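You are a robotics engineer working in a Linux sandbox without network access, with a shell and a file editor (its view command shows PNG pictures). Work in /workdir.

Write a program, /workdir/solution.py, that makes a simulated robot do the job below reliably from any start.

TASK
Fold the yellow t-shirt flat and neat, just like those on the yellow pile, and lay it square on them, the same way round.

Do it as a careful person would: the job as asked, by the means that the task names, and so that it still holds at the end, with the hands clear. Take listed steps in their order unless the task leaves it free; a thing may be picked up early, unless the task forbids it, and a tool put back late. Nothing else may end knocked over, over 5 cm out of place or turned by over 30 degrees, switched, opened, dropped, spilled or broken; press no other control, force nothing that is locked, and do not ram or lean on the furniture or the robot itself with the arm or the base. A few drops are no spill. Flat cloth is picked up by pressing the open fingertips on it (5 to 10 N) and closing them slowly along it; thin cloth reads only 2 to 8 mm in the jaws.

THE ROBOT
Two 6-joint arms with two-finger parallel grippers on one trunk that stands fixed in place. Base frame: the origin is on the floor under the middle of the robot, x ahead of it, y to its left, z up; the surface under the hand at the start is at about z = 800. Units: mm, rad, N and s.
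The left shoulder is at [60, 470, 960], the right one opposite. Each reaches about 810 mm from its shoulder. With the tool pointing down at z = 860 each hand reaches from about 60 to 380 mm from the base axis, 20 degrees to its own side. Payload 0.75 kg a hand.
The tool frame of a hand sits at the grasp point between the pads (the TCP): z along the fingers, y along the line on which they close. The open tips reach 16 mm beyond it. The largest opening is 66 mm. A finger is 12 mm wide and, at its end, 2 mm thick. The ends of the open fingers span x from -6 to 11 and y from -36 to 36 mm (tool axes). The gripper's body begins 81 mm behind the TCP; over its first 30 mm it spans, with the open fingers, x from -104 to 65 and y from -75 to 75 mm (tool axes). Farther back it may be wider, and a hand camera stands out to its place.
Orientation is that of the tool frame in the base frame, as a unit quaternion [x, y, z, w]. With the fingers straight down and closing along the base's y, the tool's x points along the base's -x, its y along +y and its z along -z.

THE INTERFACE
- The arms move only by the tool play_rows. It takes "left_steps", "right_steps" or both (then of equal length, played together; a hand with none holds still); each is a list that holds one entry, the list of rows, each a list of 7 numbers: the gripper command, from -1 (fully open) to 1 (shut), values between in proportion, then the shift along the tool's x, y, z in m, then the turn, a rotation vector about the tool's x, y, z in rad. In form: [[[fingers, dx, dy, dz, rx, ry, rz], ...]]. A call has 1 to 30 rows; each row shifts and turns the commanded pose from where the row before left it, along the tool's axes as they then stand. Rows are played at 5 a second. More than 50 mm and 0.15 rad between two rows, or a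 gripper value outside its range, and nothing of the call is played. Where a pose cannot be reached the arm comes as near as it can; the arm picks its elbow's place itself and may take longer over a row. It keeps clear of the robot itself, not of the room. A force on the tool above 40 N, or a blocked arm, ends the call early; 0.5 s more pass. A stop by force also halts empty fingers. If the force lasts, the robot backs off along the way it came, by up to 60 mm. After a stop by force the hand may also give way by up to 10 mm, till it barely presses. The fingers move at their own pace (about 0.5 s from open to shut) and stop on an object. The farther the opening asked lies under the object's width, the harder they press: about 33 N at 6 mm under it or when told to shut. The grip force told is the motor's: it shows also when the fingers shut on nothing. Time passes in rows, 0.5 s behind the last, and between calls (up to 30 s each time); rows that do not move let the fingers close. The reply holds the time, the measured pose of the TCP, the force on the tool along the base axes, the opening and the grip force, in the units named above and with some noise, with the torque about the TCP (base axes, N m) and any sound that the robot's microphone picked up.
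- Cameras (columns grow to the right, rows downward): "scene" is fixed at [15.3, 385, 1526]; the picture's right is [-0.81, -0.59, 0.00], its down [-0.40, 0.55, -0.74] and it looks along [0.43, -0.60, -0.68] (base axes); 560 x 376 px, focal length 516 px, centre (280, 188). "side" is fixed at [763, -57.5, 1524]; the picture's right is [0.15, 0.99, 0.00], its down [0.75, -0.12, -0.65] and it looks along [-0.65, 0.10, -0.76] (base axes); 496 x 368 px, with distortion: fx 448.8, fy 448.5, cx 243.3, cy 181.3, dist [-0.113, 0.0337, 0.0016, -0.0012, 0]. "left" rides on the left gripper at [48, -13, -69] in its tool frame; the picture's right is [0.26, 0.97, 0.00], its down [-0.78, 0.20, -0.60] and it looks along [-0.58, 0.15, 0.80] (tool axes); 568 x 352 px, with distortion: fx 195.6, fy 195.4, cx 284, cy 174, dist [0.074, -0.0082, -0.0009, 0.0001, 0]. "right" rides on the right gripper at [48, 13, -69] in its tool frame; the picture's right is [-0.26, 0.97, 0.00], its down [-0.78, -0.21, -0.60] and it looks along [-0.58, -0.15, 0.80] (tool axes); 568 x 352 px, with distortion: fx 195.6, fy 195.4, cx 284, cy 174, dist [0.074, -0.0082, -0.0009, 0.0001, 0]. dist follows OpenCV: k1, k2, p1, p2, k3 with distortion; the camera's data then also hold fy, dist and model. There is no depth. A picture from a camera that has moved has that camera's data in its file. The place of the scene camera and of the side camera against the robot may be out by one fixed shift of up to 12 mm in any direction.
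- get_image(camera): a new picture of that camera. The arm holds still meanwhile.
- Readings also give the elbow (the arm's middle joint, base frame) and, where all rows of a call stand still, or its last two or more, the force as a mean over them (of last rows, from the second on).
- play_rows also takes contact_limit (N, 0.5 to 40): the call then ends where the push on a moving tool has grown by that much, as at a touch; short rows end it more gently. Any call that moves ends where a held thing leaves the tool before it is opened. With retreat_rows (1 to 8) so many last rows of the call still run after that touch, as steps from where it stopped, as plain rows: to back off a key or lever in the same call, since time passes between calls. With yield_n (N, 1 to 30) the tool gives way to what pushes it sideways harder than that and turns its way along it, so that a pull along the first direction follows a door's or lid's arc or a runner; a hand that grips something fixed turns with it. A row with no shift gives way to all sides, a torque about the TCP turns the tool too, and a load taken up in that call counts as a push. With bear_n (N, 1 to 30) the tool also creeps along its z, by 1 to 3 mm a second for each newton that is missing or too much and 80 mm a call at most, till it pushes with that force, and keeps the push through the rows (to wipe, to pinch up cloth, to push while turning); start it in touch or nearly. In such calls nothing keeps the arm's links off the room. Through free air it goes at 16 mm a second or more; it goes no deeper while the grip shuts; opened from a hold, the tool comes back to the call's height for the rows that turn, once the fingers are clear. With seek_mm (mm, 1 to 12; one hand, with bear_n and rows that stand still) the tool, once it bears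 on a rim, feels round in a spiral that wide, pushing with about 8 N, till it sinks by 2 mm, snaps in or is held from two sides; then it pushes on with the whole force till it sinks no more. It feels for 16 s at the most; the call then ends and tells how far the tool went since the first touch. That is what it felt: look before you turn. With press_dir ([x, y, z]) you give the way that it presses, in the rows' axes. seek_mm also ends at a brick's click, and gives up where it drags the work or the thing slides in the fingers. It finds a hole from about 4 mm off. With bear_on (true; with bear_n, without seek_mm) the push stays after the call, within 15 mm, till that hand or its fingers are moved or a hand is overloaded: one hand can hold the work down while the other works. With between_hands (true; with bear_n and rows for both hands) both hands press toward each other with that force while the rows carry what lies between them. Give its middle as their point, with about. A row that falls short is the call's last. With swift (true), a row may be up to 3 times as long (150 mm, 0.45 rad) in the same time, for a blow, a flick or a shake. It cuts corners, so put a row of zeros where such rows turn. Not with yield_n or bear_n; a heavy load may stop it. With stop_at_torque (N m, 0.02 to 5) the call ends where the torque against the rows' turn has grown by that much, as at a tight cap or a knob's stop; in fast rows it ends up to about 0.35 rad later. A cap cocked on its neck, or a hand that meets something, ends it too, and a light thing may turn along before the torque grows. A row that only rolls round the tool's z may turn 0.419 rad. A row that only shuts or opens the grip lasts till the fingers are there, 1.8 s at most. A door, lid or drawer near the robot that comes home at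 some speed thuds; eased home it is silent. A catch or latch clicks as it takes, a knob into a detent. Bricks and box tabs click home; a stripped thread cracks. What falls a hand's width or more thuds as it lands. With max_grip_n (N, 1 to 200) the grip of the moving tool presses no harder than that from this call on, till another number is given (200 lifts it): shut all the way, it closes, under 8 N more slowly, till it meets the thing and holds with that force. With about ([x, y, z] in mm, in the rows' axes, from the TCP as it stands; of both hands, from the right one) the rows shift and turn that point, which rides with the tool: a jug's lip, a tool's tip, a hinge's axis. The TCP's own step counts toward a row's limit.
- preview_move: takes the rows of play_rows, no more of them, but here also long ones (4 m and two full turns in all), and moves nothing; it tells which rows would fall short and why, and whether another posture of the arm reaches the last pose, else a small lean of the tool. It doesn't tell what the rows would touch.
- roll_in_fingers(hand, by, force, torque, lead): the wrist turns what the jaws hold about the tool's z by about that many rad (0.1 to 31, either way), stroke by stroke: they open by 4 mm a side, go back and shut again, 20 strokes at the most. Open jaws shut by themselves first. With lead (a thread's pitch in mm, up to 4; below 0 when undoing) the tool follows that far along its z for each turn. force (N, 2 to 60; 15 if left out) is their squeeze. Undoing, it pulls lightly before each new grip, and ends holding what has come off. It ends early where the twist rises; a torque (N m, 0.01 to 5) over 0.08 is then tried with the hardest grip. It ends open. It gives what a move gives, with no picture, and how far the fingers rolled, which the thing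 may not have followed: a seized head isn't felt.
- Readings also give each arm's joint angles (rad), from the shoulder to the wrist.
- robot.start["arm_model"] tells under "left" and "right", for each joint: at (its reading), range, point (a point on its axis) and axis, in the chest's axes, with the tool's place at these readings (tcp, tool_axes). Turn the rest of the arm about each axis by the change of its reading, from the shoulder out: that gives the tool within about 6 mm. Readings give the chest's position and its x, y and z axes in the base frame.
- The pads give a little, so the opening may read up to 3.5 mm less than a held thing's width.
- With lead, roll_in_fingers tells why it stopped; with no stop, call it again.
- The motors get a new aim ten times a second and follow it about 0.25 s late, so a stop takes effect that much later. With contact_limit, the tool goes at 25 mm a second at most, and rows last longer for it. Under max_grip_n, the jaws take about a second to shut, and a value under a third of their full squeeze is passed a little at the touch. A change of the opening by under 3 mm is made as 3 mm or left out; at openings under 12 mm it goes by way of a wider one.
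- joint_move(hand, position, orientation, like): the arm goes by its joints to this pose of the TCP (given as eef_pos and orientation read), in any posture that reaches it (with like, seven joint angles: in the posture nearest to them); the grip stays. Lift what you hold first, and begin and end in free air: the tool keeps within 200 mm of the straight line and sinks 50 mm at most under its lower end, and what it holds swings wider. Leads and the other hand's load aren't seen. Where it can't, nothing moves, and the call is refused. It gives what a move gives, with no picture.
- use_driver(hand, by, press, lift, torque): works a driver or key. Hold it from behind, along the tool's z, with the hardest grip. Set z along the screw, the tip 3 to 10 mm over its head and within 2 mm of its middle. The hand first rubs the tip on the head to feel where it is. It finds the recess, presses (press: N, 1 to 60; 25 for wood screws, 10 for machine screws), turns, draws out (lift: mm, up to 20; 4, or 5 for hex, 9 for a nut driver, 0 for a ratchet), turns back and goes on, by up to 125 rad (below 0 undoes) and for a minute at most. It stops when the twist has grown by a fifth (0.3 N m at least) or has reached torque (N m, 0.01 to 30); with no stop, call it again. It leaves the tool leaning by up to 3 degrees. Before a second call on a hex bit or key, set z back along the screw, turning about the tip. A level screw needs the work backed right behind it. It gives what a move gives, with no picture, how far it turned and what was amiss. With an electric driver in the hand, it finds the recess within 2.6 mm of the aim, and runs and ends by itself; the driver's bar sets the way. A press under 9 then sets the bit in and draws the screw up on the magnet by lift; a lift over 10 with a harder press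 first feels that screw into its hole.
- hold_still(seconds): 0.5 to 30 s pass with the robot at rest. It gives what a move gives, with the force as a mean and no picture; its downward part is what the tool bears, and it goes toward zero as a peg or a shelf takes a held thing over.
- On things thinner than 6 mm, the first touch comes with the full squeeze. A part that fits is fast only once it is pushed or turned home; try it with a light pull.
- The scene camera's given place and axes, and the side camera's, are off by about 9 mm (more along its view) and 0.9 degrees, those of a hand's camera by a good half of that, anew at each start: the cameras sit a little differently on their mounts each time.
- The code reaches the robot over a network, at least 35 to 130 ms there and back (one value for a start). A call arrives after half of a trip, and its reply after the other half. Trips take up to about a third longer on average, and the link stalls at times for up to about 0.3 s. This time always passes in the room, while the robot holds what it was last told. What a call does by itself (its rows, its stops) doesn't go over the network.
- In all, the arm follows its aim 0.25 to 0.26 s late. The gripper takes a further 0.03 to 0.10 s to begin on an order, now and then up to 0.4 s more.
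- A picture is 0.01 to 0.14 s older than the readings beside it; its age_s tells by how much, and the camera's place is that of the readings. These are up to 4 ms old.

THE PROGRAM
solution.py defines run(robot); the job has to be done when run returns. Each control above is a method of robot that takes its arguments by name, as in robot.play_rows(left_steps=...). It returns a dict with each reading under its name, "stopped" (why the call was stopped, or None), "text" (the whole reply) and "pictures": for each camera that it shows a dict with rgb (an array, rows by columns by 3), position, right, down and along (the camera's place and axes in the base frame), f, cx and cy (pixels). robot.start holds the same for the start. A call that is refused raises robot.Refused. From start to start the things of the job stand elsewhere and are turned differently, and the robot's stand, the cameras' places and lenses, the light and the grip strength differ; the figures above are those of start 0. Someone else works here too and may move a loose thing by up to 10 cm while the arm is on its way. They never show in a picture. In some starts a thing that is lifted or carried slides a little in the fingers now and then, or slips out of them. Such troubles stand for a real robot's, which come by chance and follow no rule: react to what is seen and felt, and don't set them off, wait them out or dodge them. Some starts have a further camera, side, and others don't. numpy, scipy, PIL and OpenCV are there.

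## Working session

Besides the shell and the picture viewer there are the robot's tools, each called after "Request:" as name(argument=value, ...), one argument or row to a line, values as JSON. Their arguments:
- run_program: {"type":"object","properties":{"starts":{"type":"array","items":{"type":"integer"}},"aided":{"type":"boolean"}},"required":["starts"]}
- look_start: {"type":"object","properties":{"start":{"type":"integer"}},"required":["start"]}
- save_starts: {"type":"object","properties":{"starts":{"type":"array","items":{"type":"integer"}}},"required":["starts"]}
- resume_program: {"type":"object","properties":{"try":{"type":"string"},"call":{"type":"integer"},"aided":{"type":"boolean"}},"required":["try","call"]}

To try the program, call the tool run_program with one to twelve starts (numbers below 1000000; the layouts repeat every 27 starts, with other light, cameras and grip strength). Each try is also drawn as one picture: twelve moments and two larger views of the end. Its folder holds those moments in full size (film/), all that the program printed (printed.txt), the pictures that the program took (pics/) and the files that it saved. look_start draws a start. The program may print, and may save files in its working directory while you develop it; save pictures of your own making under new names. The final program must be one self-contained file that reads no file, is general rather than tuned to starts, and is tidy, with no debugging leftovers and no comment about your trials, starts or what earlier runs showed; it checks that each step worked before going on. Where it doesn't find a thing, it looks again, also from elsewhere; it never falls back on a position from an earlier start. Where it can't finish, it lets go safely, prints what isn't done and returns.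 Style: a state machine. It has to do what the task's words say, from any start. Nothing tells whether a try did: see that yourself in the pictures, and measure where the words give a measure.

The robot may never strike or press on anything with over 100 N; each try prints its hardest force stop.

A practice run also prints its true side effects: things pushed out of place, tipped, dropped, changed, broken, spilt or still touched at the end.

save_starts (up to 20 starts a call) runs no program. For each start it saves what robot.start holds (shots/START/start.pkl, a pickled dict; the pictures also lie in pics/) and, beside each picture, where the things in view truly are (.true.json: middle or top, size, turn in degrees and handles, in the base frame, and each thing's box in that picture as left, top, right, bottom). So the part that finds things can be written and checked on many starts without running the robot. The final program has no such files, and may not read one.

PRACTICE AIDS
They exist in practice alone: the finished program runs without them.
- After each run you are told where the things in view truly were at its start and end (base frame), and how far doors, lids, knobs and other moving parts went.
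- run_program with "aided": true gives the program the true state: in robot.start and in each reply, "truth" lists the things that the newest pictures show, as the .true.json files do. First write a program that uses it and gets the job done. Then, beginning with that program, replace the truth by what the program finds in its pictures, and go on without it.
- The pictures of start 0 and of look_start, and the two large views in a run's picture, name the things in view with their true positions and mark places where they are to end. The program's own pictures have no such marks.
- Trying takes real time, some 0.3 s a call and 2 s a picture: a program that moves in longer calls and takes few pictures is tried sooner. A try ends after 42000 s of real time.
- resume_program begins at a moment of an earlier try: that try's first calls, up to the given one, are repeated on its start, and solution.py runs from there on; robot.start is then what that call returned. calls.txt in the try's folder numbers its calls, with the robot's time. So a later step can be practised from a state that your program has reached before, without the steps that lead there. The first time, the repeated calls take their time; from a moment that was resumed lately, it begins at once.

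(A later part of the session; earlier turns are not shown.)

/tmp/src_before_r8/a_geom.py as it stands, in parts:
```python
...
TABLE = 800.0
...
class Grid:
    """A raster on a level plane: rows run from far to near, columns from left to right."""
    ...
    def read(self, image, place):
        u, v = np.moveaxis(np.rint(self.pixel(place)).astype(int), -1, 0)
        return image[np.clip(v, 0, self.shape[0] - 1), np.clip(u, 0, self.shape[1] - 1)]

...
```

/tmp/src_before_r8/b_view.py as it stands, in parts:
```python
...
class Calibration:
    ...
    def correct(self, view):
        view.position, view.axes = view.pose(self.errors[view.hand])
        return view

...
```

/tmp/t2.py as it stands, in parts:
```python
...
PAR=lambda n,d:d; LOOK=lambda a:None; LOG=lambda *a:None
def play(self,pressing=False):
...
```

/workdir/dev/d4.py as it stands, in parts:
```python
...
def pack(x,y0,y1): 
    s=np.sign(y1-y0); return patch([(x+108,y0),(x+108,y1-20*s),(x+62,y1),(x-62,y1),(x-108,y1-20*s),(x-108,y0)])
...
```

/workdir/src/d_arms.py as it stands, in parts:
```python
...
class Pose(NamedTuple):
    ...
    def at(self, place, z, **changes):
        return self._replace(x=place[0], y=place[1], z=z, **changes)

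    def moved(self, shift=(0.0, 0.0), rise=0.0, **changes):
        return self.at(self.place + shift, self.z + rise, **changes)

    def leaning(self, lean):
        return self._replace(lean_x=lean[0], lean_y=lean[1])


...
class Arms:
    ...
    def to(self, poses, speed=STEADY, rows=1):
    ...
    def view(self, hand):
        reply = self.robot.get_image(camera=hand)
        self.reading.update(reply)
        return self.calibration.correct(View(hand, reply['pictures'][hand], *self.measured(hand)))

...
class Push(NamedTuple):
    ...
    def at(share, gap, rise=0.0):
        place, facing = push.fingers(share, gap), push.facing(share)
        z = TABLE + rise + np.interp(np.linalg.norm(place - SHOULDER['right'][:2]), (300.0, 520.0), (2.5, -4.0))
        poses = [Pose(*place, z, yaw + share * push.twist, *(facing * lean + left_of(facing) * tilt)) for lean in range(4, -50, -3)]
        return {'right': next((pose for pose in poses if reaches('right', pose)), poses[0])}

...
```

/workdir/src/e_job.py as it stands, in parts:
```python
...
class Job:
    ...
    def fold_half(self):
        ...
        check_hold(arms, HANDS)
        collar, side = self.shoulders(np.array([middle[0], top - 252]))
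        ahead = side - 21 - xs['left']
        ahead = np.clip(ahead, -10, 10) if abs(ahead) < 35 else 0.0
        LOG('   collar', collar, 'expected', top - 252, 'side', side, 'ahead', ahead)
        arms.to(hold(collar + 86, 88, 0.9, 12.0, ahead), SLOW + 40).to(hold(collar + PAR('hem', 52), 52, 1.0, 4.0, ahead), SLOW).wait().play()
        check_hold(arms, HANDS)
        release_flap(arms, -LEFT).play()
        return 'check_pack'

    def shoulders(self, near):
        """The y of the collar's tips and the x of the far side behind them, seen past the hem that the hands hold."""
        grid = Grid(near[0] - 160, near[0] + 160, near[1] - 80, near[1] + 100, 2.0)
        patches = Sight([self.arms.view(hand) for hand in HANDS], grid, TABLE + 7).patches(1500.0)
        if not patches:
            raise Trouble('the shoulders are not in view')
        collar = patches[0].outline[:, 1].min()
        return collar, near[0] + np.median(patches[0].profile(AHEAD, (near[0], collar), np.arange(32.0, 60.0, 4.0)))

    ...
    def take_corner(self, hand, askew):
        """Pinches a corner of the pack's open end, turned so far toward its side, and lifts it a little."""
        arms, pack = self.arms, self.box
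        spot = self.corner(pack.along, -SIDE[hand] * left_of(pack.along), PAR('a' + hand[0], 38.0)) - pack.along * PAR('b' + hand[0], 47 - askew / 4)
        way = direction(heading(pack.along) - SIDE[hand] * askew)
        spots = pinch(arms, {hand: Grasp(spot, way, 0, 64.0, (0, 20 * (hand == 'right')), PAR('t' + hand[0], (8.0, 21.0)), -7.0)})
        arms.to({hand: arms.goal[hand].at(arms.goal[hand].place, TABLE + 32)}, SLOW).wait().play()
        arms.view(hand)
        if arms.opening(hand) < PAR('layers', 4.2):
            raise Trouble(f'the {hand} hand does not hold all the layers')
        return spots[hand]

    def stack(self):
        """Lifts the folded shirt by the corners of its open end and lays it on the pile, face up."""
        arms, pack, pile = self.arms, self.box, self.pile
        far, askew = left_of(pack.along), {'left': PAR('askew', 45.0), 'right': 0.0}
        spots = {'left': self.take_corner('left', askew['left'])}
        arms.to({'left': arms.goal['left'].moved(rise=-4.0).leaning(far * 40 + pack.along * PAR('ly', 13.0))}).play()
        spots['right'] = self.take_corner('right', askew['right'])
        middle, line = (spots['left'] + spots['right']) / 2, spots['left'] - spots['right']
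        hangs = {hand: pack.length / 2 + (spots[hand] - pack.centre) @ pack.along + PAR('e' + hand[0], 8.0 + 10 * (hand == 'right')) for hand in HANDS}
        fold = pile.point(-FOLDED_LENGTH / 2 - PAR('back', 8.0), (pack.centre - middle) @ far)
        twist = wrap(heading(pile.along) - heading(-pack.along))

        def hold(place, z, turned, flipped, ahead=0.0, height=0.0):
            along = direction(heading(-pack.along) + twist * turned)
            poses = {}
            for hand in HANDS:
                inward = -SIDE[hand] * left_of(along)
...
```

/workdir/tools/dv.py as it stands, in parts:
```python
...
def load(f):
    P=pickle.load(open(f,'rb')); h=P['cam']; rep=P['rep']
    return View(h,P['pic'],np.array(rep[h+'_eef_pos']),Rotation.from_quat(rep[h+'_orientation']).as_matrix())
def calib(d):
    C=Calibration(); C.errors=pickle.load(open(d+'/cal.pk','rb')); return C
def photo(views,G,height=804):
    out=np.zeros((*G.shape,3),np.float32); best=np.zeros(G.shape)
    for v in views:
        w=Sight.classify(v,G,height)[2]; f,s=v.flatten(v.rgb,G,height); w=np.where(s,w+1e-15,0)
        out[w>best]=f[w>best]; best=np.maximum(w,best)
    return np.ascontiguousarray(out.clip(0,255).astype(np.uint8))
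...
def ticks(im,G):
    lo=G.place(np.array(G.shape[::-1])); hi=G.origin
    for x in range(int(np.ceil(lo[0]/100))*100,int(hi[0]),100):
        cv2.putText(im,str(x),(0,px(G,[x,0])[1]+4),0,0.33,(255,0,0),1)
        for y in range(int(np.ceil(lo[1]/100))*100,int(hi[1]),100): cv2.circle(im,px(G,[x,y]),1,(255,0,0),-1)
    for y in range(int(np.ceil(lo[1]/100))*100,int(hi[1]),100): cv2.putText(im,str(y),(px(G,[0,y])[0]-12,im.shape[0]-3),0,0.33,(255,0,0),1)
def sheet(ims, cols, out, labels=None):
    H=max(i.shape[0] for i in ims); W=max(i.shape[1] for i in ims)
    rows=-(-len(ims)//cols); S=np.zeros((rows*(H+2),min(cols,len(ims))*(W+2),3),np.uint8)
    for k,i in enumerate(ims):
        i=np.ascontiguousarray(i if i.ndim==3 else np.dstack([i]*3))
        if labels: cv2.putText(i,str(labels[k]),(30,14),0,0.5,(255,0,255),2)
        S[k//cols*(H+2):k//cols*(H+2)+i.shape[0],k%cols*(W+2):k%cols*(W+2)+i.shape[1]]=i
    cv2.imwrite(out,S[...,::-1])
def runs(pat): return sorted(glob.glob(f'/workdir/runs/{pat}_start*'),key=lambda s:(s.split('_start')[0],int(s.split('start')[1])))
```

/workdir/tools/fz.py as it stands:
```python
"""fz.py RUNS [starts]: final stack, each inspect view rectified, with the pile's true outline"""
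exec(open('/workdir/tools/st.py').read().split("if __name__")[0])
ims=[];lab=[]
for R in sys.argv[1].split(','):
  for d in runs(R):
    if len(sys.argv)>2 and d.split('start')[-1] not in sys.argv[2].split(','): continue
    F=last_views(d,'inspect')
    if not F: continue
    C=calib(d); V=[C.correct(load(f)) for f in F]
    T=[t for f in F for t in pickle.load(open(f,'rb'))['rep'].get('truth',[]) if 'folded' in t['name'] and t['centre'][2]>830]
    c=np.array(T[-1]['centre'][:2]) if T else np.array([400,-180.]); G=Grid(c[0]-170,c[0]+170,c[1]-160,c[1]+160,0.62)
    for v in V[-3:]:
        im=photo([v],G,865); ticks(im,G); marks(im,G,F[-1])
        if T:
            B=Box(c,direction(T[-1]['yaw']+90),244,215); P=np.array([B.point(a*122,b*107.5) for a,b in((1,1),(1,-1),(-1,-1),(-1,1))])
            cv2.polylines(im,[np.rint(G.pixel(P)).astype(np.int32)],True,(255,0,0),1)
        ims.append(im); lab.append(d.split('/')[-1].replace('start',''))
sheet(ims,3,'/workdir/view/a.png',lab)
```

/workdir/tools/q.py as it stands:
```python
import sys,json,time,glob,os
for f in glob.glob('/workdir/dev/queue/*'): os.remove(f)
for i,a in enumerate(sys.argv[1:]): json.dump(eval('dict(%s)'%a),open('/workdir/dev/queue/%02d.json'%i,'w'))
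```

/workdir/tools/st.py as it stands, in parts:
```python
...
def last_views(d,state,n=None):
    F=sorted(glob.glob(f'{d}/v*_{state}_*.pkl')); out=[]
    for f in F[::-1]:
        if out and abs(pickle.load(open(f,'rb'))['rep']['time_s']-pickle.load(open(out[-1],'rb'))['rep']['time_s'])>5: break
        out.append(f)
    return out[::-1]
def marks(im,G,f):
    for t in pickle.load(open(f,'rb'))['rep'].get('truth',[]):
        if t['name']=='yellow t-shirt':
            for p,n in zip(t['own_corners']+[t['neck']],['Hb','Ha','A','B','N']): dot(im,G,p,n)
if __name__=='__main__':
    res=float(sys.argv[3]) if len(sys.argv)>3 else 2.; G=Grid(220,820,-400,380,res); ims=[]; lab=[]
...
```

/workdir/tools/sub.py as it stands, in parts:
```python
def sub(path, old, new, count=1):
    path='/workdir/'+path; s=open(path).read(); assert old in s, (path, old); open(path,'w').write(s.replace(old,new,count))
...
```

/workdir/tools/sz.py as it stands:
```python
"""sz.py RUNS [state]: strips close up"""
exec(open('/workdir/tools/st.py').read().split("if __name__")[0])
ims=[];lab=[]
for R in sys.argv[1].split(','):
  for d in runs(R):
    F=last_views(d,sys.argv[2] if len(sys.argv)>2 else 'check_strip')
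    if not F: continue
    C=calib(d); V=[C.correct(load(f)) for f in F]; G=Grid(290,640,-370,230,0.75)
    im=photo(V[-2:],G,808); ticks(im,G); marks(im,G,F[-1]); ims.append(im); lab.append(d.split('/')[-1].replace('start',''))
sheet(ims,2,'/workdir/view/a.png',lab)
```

View /workdir/view/a.png

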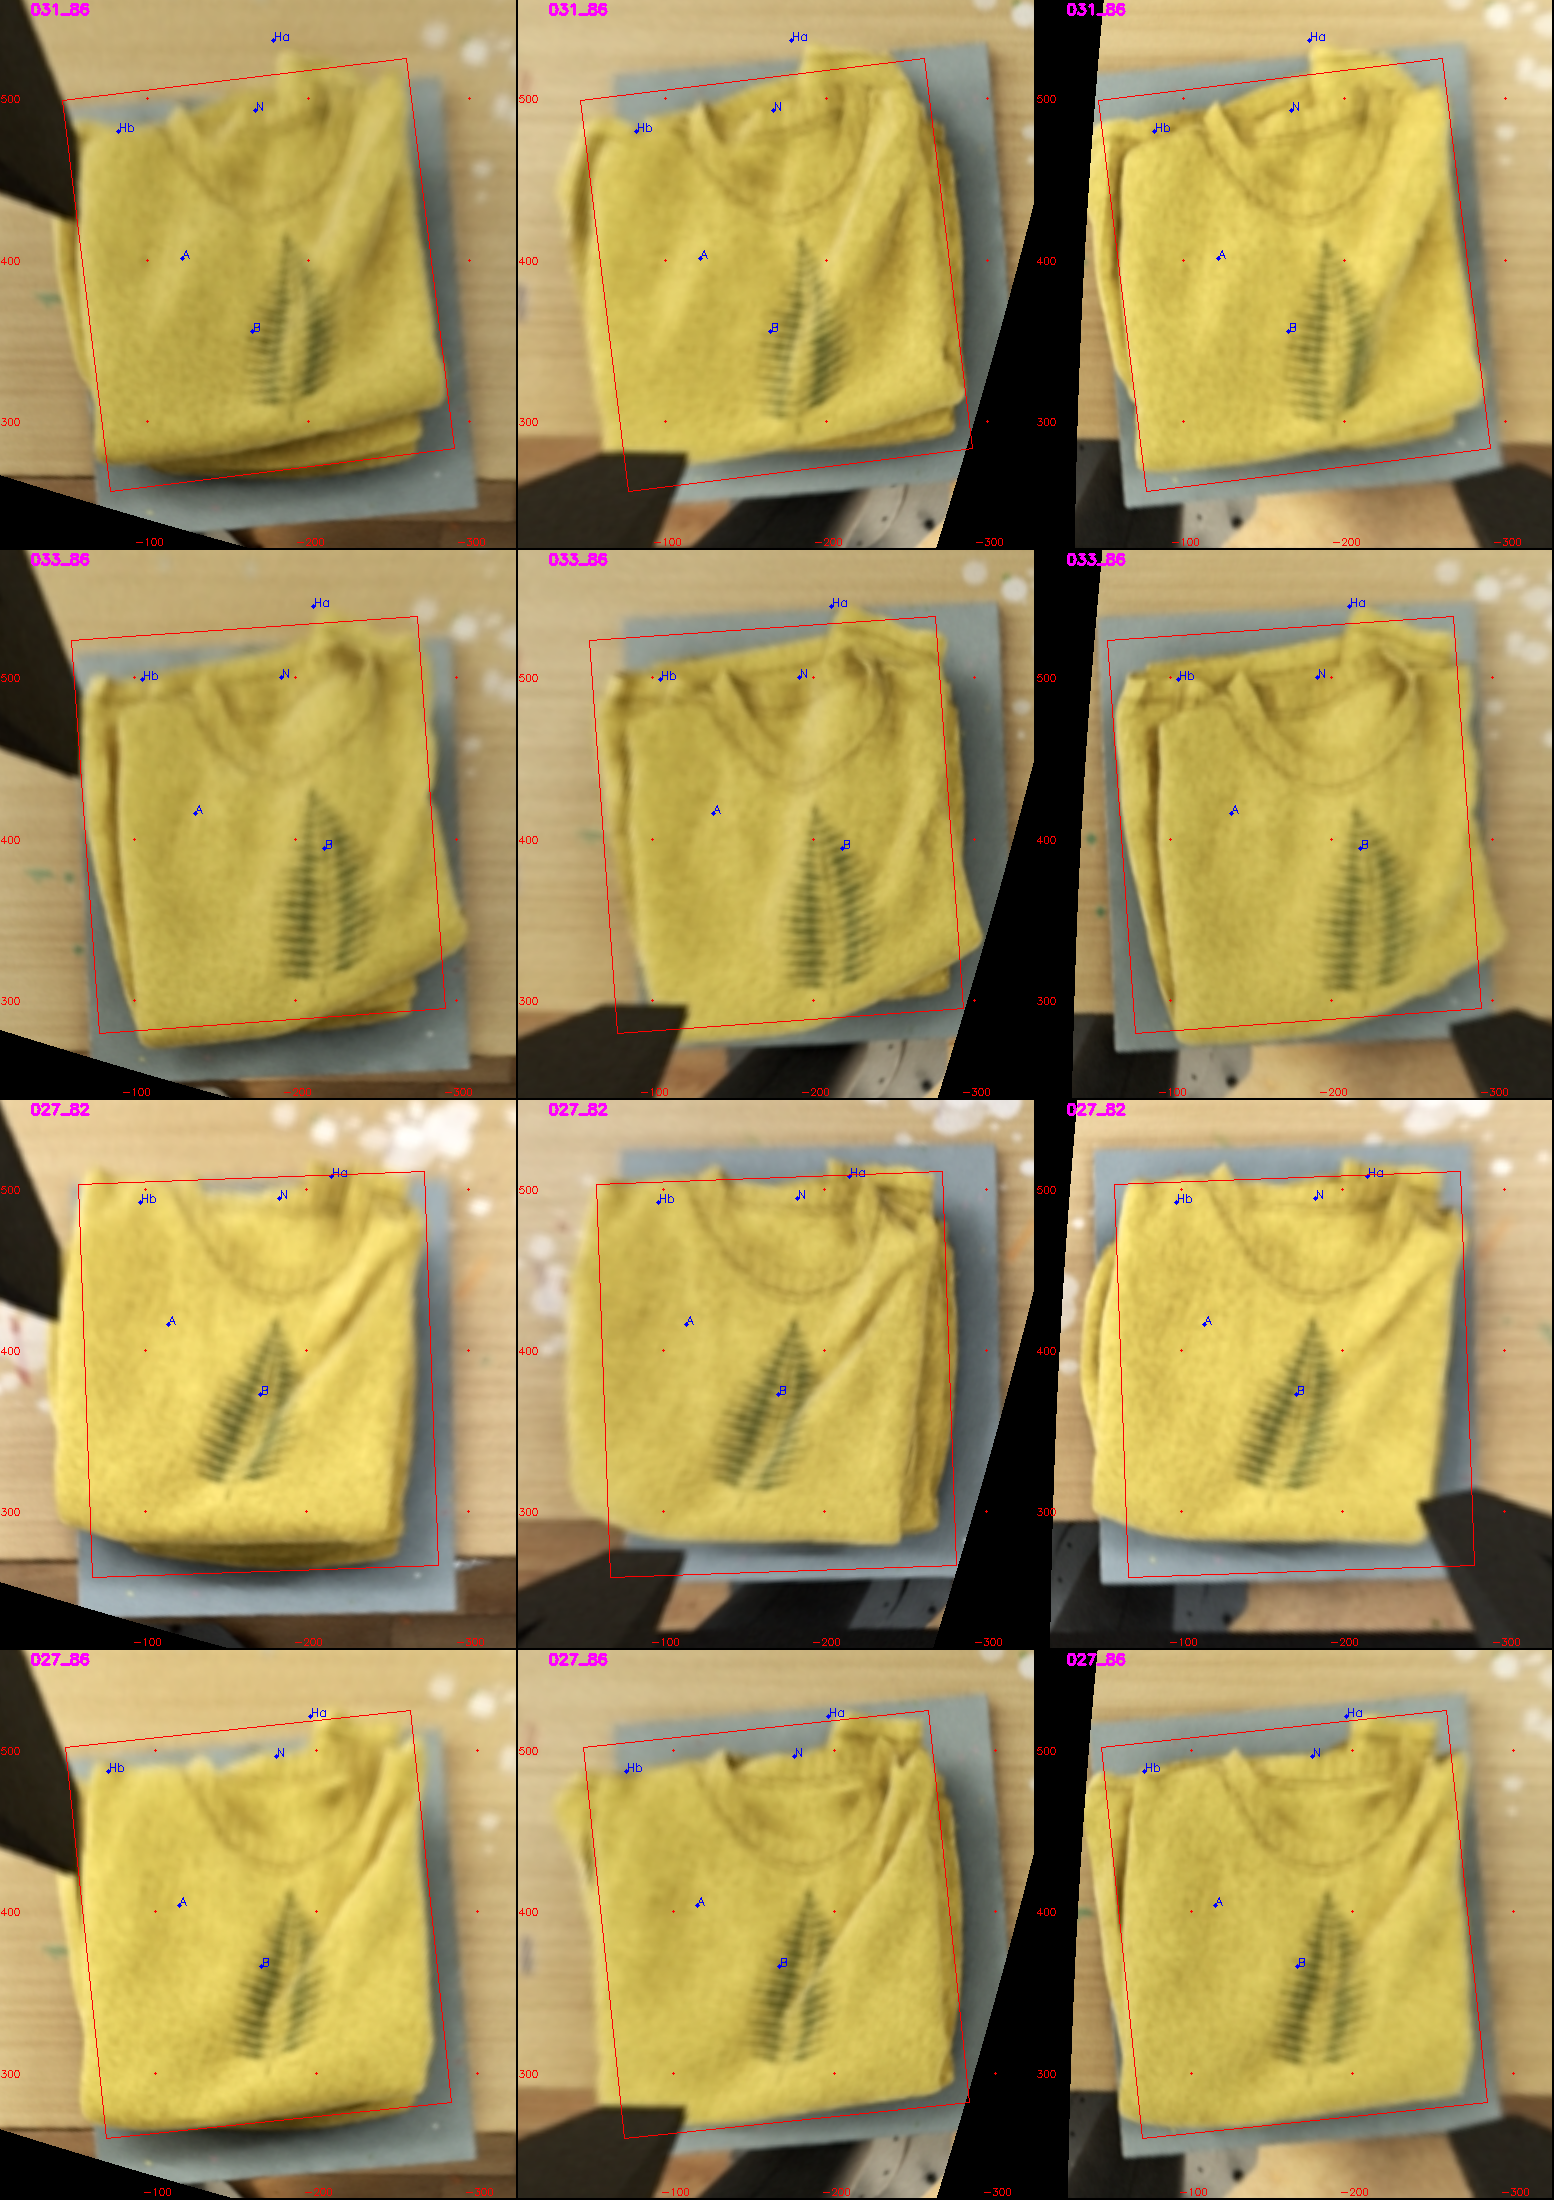

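```bash
cd /workdir && export OMP_NUM_THREADS=1; cat > tools/pz.py <<'EOF'
"""pz.py RUNS: packs close up, with top height"""
exec(open('/workdir/tools/st.py').read().split("if __name__")[0])
ims=[];lab=[]
for R in sys.argv[1].split(','):
  for d in runs(R):
    F=last_views(d,'check_pack')
    if not F: continue
    C=calib(d); V=[C.correct(load(f)) for f in F]
    T=[t for t in pickle.load(open(F[-1],'rb'))['rep'].get('truth',[]) if t['name']=='yellow t-shirt']
    c=T[0]['centre'] if T else (440,110); G=Grid(c[0]-140,c[0]+140,c[1]-150,c[1]+150,0.76)
    im=photo(V[-1:],G,815); im=np.clip((im-im.mean((0,1)))*1.5+im.mean((0,1)),0,255).astype(np.uint8); ticks(im,G); marks(im,G,F[-1]); ims.append(im); lab.append(d.split('/')[-1].replace('start','')+(' %d'%T[0]['top_z'] if T else ''))
sheet(ims,4,'/workdir/view/a.png',lab)
EOF
python3 tools/pz.py 027,028,029,030,031,032; grep -h PAR runs/0{28,29,30,31}*/printed.txt
```

```text
PAR {'stop': 'fetch_pile', 'look': 1}
PAR {'stop': 'fetch_pile', 'lead': 0, 'look': 1, 'steer': 0, 'end': [[74, 85], [38, 54]]}
```

View /workdir/view/a.png

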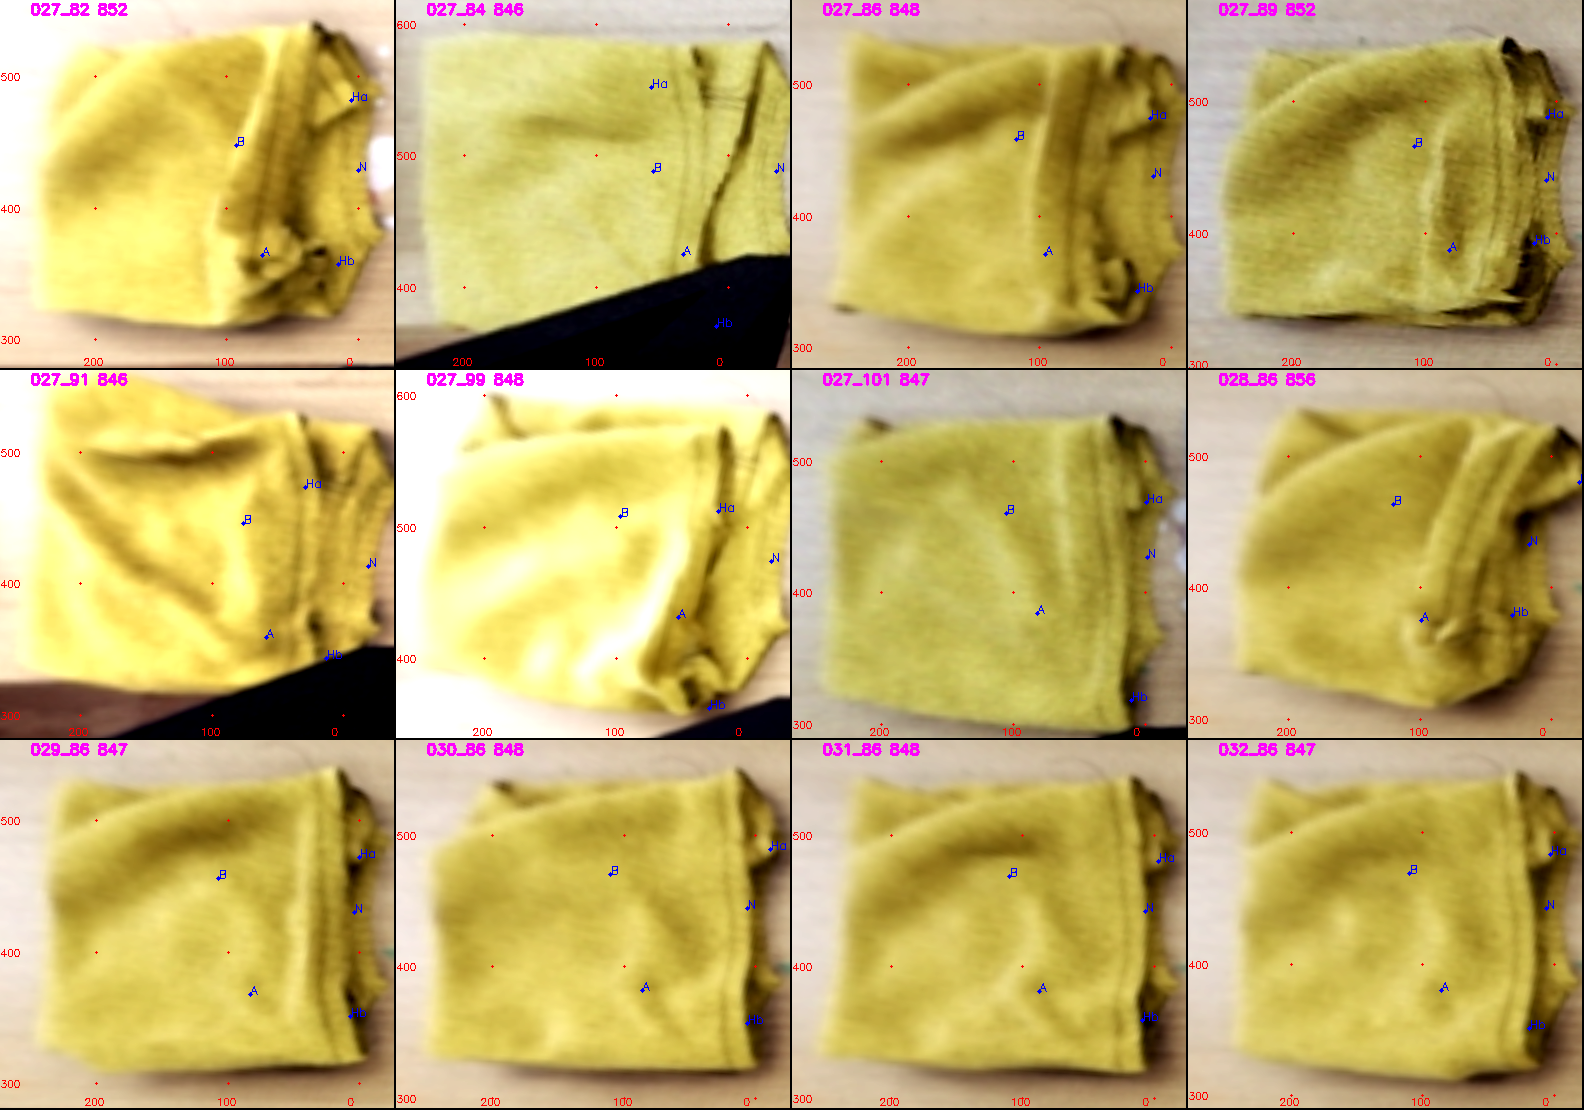

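```bash
cd /workdir && export OMP_NUM_THREADS=1; sed -n '/== fold_half/,/== check_pack/p' runs/032_start86/log.txt | cut -c1-170; python3 - <<'EOF'
import cv2,glob,numpy as np,pickle
ims=[]
for f in sorted(glob.glob('runs/032_start86/k*_fold_half*')):
    ims.append(cv2.resize(cv2.imread(f)[110:330,170:400],(530,507),interpolation=cv2.INTER_CUBIC))
r=[cv2.resize(pickle.load(open(f,'rb'))['pic']['rgb'][...,::-1].astype(np.uint8),(795,493),interpolation=cv2.INTER_CUBIC) for f in sorted(glob.glob('runs/032_start86/v*_fold_half*'))]
cv2.imwrite('view/a.png',np.vstack([np.hstack(ims),np.hstack(r)]))
EOF
```

```text
== fold_half call 109 t 142.0
   truth [[394, 154, 813], [473, 152, 809], [382, -231, 807], [468, -206, 819]] neck [445.0, -308.0, 802.0] top 825.0 corners [[335, 162, 806], [334, -295, 804], [539, -3
  #110 rows=7 t=144.2 dt=2.2 wall=10
      l [522, 154, 847, 0, 0, -6] err=[ 0.6 -0.5  6.2] F=[ 1.  -1.1  1.6] open=44.6
      r [354, 163, 852, 30, 36, 21] err=[ 0.6 -1.5  2.5] F=[-0.6 -4.9  0. ] open=45.2   
  #111 rows=3 t=145.3 dt=1.1 wall=24
      l [520, 156, 794, 0, 0, -6] err=[ 2.2 -1.1  8.2] F=[0.3 0.3 9.9] open=44.8
      r [352, 160, 799, 30, 36, 21] err=[1.6 2.7 7.7] F=[0.8 1.6 0.8] open=45.2   
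  #112 rows=10 t=147.9 dt=2.6 wall=110
      l [520, 140, 792, 0, 0, -12] err=[ 5.3 -1.1 10.6] F=[ 2.4  1.2 13.1] open=4.2
      r [359, 142, 789, 30, 36, 21] err=[-0.4  9.9 13.7] F=[ 2.7  8.8 10.3] open=3.2   
  #113 rows=11 t=150.8 dt=2.9 wall=194
      l [522, 235, 1115, 0, 7, -16] err=[ 0.5  1.8 -1.8] F=[-5.1  1.  -3.6] open=4.0
      r [356, 235, 1115, 0, 53, 62] err=[-1.1  0.7  2. ] F=[-0.9 -6.4 -0.3] open=3.2   
      peek truth [[384, 229, 1124], [477, 240, 1133], [380, 86, 806], [467, 109, 819]] neck [442.0, 6.0, 802.0] top 1135.0
  #115 rows=11 t=153.7 dt=2.9 wall=276
      l [522, 118, 926, -1, 0, -12] err=[ 0.9 -0.3  3.4] F=[-5.3  3.9 -0.8] open=4.0
      r [356, 105, 935, -19, 36, 21] err=[-0.4  2.4  4.2] F=[2.2 6.3 0.3] open=3.0   
      peek truth [[383, 98, 938], [484, 114, 954], [380, 86, 806], [468, 111, 818]] neck [442.0, 6.0, 802.0] top 954.0
   collar -18.76417814630929 expected -16.76417814630929 side 541.0 ahead -1.5755820207292572
  #119 rows=6 t=155.7 dt=2.0 wall=336
      l [520, 37, 852, -2, 3, -15] err=[ 2.3 -0.9  3.9] F=[-6.1  5.7 -0.4] open=4.0
      r [355, 33, 852, -32, 36, 21] err=[-0.4  3.4  3.4] F=[ 1.3  5.  -1.1] open=3.0   
      peek truth [[374, 29, 835], [484, 32, 878], [380, 86, 805], [470, 108, 815]] neck [442.0, 6.0, 802.0] top 878.0
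  #121 rows=5 t=157.3 dt=1.6 wall=376
      l [520, 7, 940, -2, 10, -22] err=[2.  0.5 4.7] F=[ 0.   0.8 -0.8] open=30.0
      r [355, 3, 940, -32, 36, 21] err=[-1.7  0.   1.9] F=[-1.1 -0.9 -1.7] open=30.0   
== check_pack call 121 t 157.3
```

View /workdir/view/a.png

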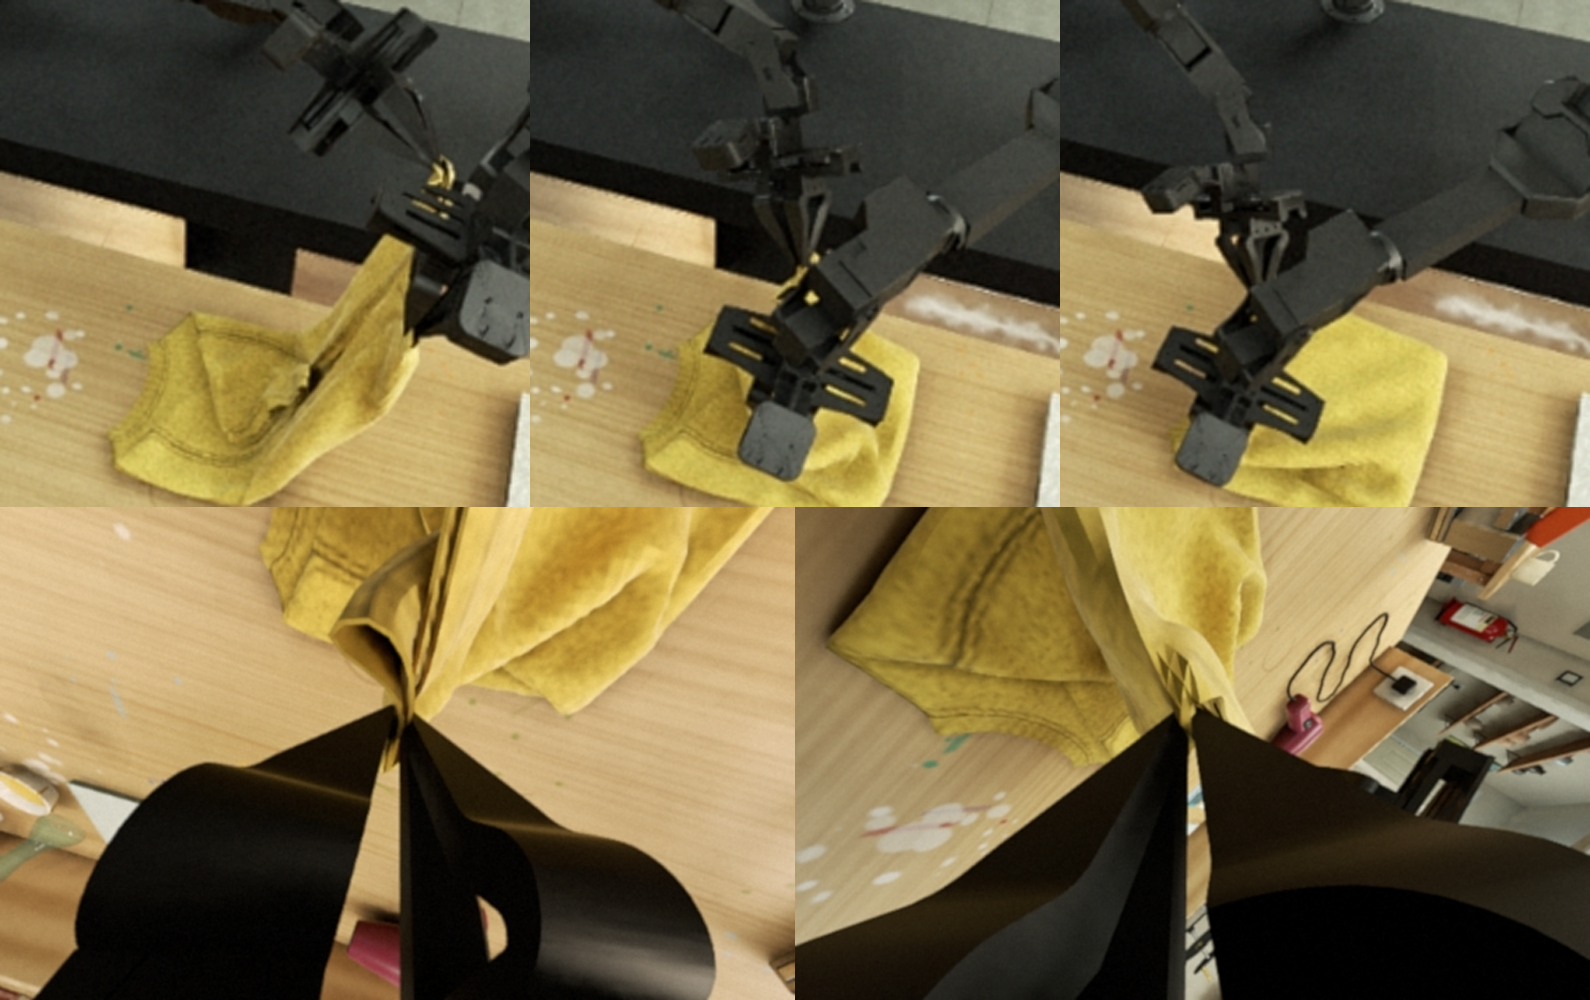

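```bash
cd /workdir && export OMP_NUM_THREADS=1; python3 - <<'EOF'
exec(open('/workdir/tools/sub.py').read())
sub('src/e_job.py',"""        arms.to({'left': arms.goal['left'].moved(rise=-4.0).leaning(far * 40 + pack.along * PAR('ly', 13.0))}).play()
""","""        spots['left'] = spots['left'] - far * PAR('pull', 12.0)
        arms.to({'left': arms.goal['left'].at(spots['left'], TABLE + 26).leaning(far * 40 + pack.along * PAR('ly', 13.0))}).play()
""")
sub('src/e_job.py',"PAR('e' + hand[0], 8.0 + 10 * (hand == 'right'))","PAR('e' + hand[0], 8.0)")
sub('src/e_job.py',"""        arms.view(hand)
        if arms.opening""","""        if arms.opening""")
EOF
tools/build.sh r8; python3 tools/q.py "askew=60,al=40,bl=46,pull=14,br=42" "askew=30,al=40,bl=47,pull=6,br=38,layers=3.9"
```

```text
built
```

Request:
resume_program(
  try="runs/032_start86",
  call=151,
  aided=true,
)

```text
start 86: the program ran to its end; ended at 252 s after 26 calls; force stops 0; side effects: shirt board was pushed out of place; picture: runs/034_start86/film.png
truly, at the start (base frame, mm): yellow t-shirt middle [454.0, -85.0, 832.0], its own corners (two of the hem, then the upper outer ends) [[442.0, -25.0, 801.0], [481.0, -82.0, 801.0], [429.0, -188.0, 804.0], [414.0, -107.0, 801.0]], the middle of its top edge [419.0, -94.0, 859.0], 18% lying open
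truly, at the end (base frame, mm): yellow t-shirt middle [391.0, -169.0, 863.0], its own corners (two of the hem, then the upper outer ends) [[501.0, -85.0, 860.0], [536.0, -203.0, 862.0], [417.0, -123.0, 868.0], [373.0, -187.0, 856.0]], the middle of its top edge [494.0, -184.0, 863.0], 29% lying open; folded yellow t-shirt middle [409.0, -177.0, 840.0], turned -86.0 degrees; unstapled canvas middle [420.0, 500.0, 810.0], turned 90.0 degrees; folded yellow t-shirt middle [410.0, -182.0, 819.0], turned -88.0 degrees; shirt board middle [408.0, -184.0, 804.0], turned -87.0 degrees; staple gun lever middle [625.0, 527.0, 937.0], turned to -0.0 degrees (shut 0.0, open 22.0)
truly, parts that move: staple gun lever turns from 0 (shut) to 22 (open) degrees: -0 at the start, -0 to -0 on the way, -0 at the end; hair dryer switch turns from -12 (shut) to 12 (open) degrees: -12 at the start, -12 to -12 on the way, -12 at the end
restored /workdir/runs/033_start86/s151_stack.pk 0.4
PAR {'askew': 60, 'al': 40, 'bl': 46, 'pull': 14, 'br': 42}
243 stack | 252 inspect |
```

Request:
resume_program(
  try="runs/032_start86",
  call=151,
  aided=true,
)

```text
start 86: the program ran to its end; ended at 251 s after 26 calls; force stops 0; side effects: shirt board was pushed out of place; picture: runs/035_start86/film.png
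truly, at the start (base frame, mm): yellow t-shirt middle [454.0, -85.0, 832.0], its own corners (two of the hem, then the upper outer ends) [[442.0, -25.0, 801.0], [481.0, -82.0, 801.0], [429.0, -188.0, 804.0], [414.0, -107.0, 801.0]], the middle of its top edge [419.0, -94.0, 859.0], 18% lying open
truly, at the end (base frame, mm): yellow t-shirt middle [388.0, -180.0, 866.0], its own corners (two of the hem, then the upper outer ends) [[491.0, -103.0, 859.0], [535.0, -202.0, 862.0], [400.0, -129.0, 867.0], [373.0, -203.0, 864.0]], the middle of its top edge [486.0, -182.0, 858.0], 28% lying open; folded yellow t-shirt middle [409.0, -177.0, 840.0], turned -86.0 degrees; unstapled canvas middle [420.0, 500.0, 810.0], turned 90.0 degrees; folded yellow t-shirt middle [410.0, -182.0, 819.0], turned -88.0 degrees; shirt board middle [408.0, -184.0, 804.0], turned -87.0 degrees; staple gun lever middle [625.0, 527.0, 937.0], turned to -0.0 degrees (shut 0.0, open 22.0)
truly, parts that move: staple gun lever turns from 0 (shut) to 22 (open) degrees: -0 at the start, -0 to -0 on the way, -0 at the end; hair dryer switch turns from -12 (shut) to 12 (open) degrees: -12 at the start, -12 to -12 on the way, -12 at the end
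restored /workdir/runs/034_start86/s151_stack.pk 0.0
PAR {'askew': 30, 'al': 40, 'bl': 47, 'pull': 6, 'br': 38, 'layers': 3.9}
242 stack | 251 inspect |
```

```bash
cd /workdir && export OMP_NUM_THREADS=1; for r in 034 035; do sed -n '/== stack/,/== inspect/p' runs/${r}_start86/log.txt | grep -v "open=6[56]\|^  #" | cut -c1-150; done; python3 tools/fz.py 034,035
```

```text
== stack call 151 t 215.8
   truth [[351, 19, 809], [478, 0, 814], [380, 86, 805], [469, 109, 815]] neck [441.0, 6.0, 802.0] top 847.0 corners [[332, 239, 817], [322, 17, 809],
      l [365, 54, 792, -59, 18, 11] err=[ 0.1 -8.9 13.9] F=[-2.3 -1.5  9.2] open=7.6   
      l [365, 54, 832, -59, 18, 11] err=[-1.8 -1.9  2.9] F=[-0.5  0.1 -2.5] open=6.8   
      peek truth [[373, 33, 842], [474, -3, 814], [374, 82, 807], [464, 106, 815]] neck [437.0, 3.0, 802.0] top 861.0
      l [345, 50, 826, -59, 40, -12] err=[ 0.3 -0.3  1.3] F=[ 1.6 -4.4 -1.9] open=6.8   
      peek truth [[349, 34, 845], [474, -4, 814], [373, 81, 805], [464, 105, 815]] neck [437.0, 3.0, 804.0] top 858.0
      l [345, 50, 826, -59, 40, -12] err=[-0.1 -0.2  1.6] F=[ 2.  -3.3 -1.1] open=6.8
      l [345, 50, 826, -59, 40, -12] err=[-0.5 -0.7  1.6] F=[ 0.8 -0.9  0.5] open=6.8
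      l [345, 50, 826, -59, 40, -12] err=[-1.1 -0.4  1.2] F=[ 0.  -0.3  1.6] open=6.8
      r [511, 35, 785, 1, 18, 21] err=[ 6.6  5.7 16.9] F=[ 3.5  0.8 12.2] open=7.2   
      peek truth [[347, 34, 844], [491, 20, 818], [374, 80, 805], [465, 100, 816]] neck [451.0, 22.0, 817.0] top 858.0
      l [345, 50, 826, -59, 40, -12] err=[-1.2 -0.3  1. ] F=[0.8 0.  1.2] open=6.8
      r [511, 35, 832, 1, 18, 21] err=[0.6 1.1 2.1] F=[-2.  -0.7 -2. ] open=6.4   
      peek truth [[347, 34, 844], [479, 15, 844], [373, 80, 805], [464, 99, 815]] neck [444.0, 14.0, 825.0] top 858.0
      l [272, -104, 1080, -87, 2, -48] err=[-0.9  1.7  3.6] F=[-0.6  3.4 -1.8] open=6.2
      r [280, -268, 1099, -87, -1, 12] err=[0.4 2.4 1.5] F=[2.3 2.9 1.8] open=6.2   
      peek truth [[272, -112, 1107], [259, -238, 1133], [267, -131, 1031], [285, -200, 975]] neck [243.0, -202.0, 1103.0] top 1134.0
      l [461, -95, 885, -27, -17, -64] err=[2.1 0.6 5.2] F=[ 0.6 -0.2  0.9] open=6.0
      r [488, -258, 889, -87, -31, 10] err=[-0.4  3.6  1.4] F=[-7.5 -2.7 -0.3] open=6.2   
      peek truth [[489, -93, 898], [491, -221, 932], [417, -124, 870], [373, -187, 856]] neck [466.0, -185.0, 910.0] top 932.0
      l [480, -24, 971, -27, -17, -64] err=[-0.3  1.3  1.9] F=[-1.2  0.4 -1. ] open=28.0
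      r [557, -281, 975, -87, -12, 18] err=[2.5 2.3 2.1] F=[-1.6 -0.8 -2.1] open=28.4   
== inspect call 171 t 242.6
== stack call 151 t 215.8
   truth [[351, 19, 809], [478, 0, 814], [380, 86, 805], [469, 109, 815]] neck [441.0, 6.0, 802.0] top 847.0 corners [[332, 239, 817], [322, 17, 809],
      l [363, 59, 790, -29, 10, 18] err=[-0.2 -9.  15.2] F=[-4.  -0.7 13.1] open=6.8   
      l [363, 59, 832, -29, 10, 18] err=[-1.6 -3.3  3. ] F=[ 0.   1.2 -1.8] open=6.2   
      peek truth [[368, 48, 844], [473, 1, 814], [376, 89, 806], [467, 110, 815]] neck [435.0, 9.0, 805.0] top 862.0
      l [353, 51, 826, -29, 40, -12] err=[ 1.  -0.5  0.8] F=[ 0.8 -3.3 -1.4] open=6.2   
      peek truth [[354, 48, 843], [473, 0, 814], [376, 89, 805], [467, 109, 815]] neck [436.0, 8.0, 802.0] top 851.0
      l [353, 51, 826, -29, 40, -12] err=[ 0.1 -0.2  1.3] F=[ 1.6 -2.7 -1.6] open=6.2
      l [353, 51, 826, -29, 40, -12] err=[-0.1 -0.5  1.1] F=[ 0.6 -1.6  0.6] open=6.2
      l [353, 51, 826, -29, 40, -12] err=[-0.4 -0.2  0.7] F=[ 0.3 -1.2  0.8] open=6.2
      r [511, 31, 785, 1, 18, 21] err=[ 6.8  5.2 16.5] F=[ 3.5  0.8 12.8] open=6.4   
      peek truth [[352, 48, 842], [490, 16, 819], [378, 86, 805], [468, 106, 817]] neck [448.0, 20.0, 811.0] top 850.0
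      l [353, 51, 826, -29, 40, -12] err=[-0.5  0.   0.4] F=[ 0.2 -1.3  0.8] open=6.2
      r [511, 31, 832, 1, 18, 21] err=[0.7 1.7 3.8] F=[-1.3 -1.3 -1.4] open=4.8   
      peek truth [[352, 48, 842], [478, 15, 854], [377, 86, 805], [469, 105, 815]] neck [441.0, 13.0, 820.0] top 859.0
      l [272, -112, 1079, -87, 2, -32] err=[-0.3  0.6  3.8] F=[-2.4  6.6 -3.4] open=6.0
      r [280, -268, 1103, -87, -1, 12] err=[1.4 1.  0.9] F=[2.5 1.5 1.3] open=4.4   
      peek truth [[267, -114, 1099], [277, -234, 1138], [266, -133, 1020], [284, -219, 982]] neck [247.0, -201.0, 1102.0] top 1138.0
      l [460, -103, 885, -57, -12, -54] err=[1.3 0.1 3. ] F=[-5.3  5.3  1.4] open=6.0
      r [492, -257, 889, -87, -31, 10] err=[0.1 2.8 1.8] F=[-7.  -2.5 -0.8] open=4.4   
      peek truth [[468, -98, 904], [509, -219, 923], [403, -129, 867], [374, -203, 865]] neck [465.0, -183.0, 906.0] top 925.0
      l [477, -32, 971, -57, -12, -54] err=[0.6 0.6 2.6] F=[-1.2  0.7 -2. ] open=27.8
      r [561, -281, 975, -87, -10, 18] err=[2.4 2.1 3. ] F=[5.6 2.1 0.8] open=28.4   
== inspect call 171 t 242.4
```

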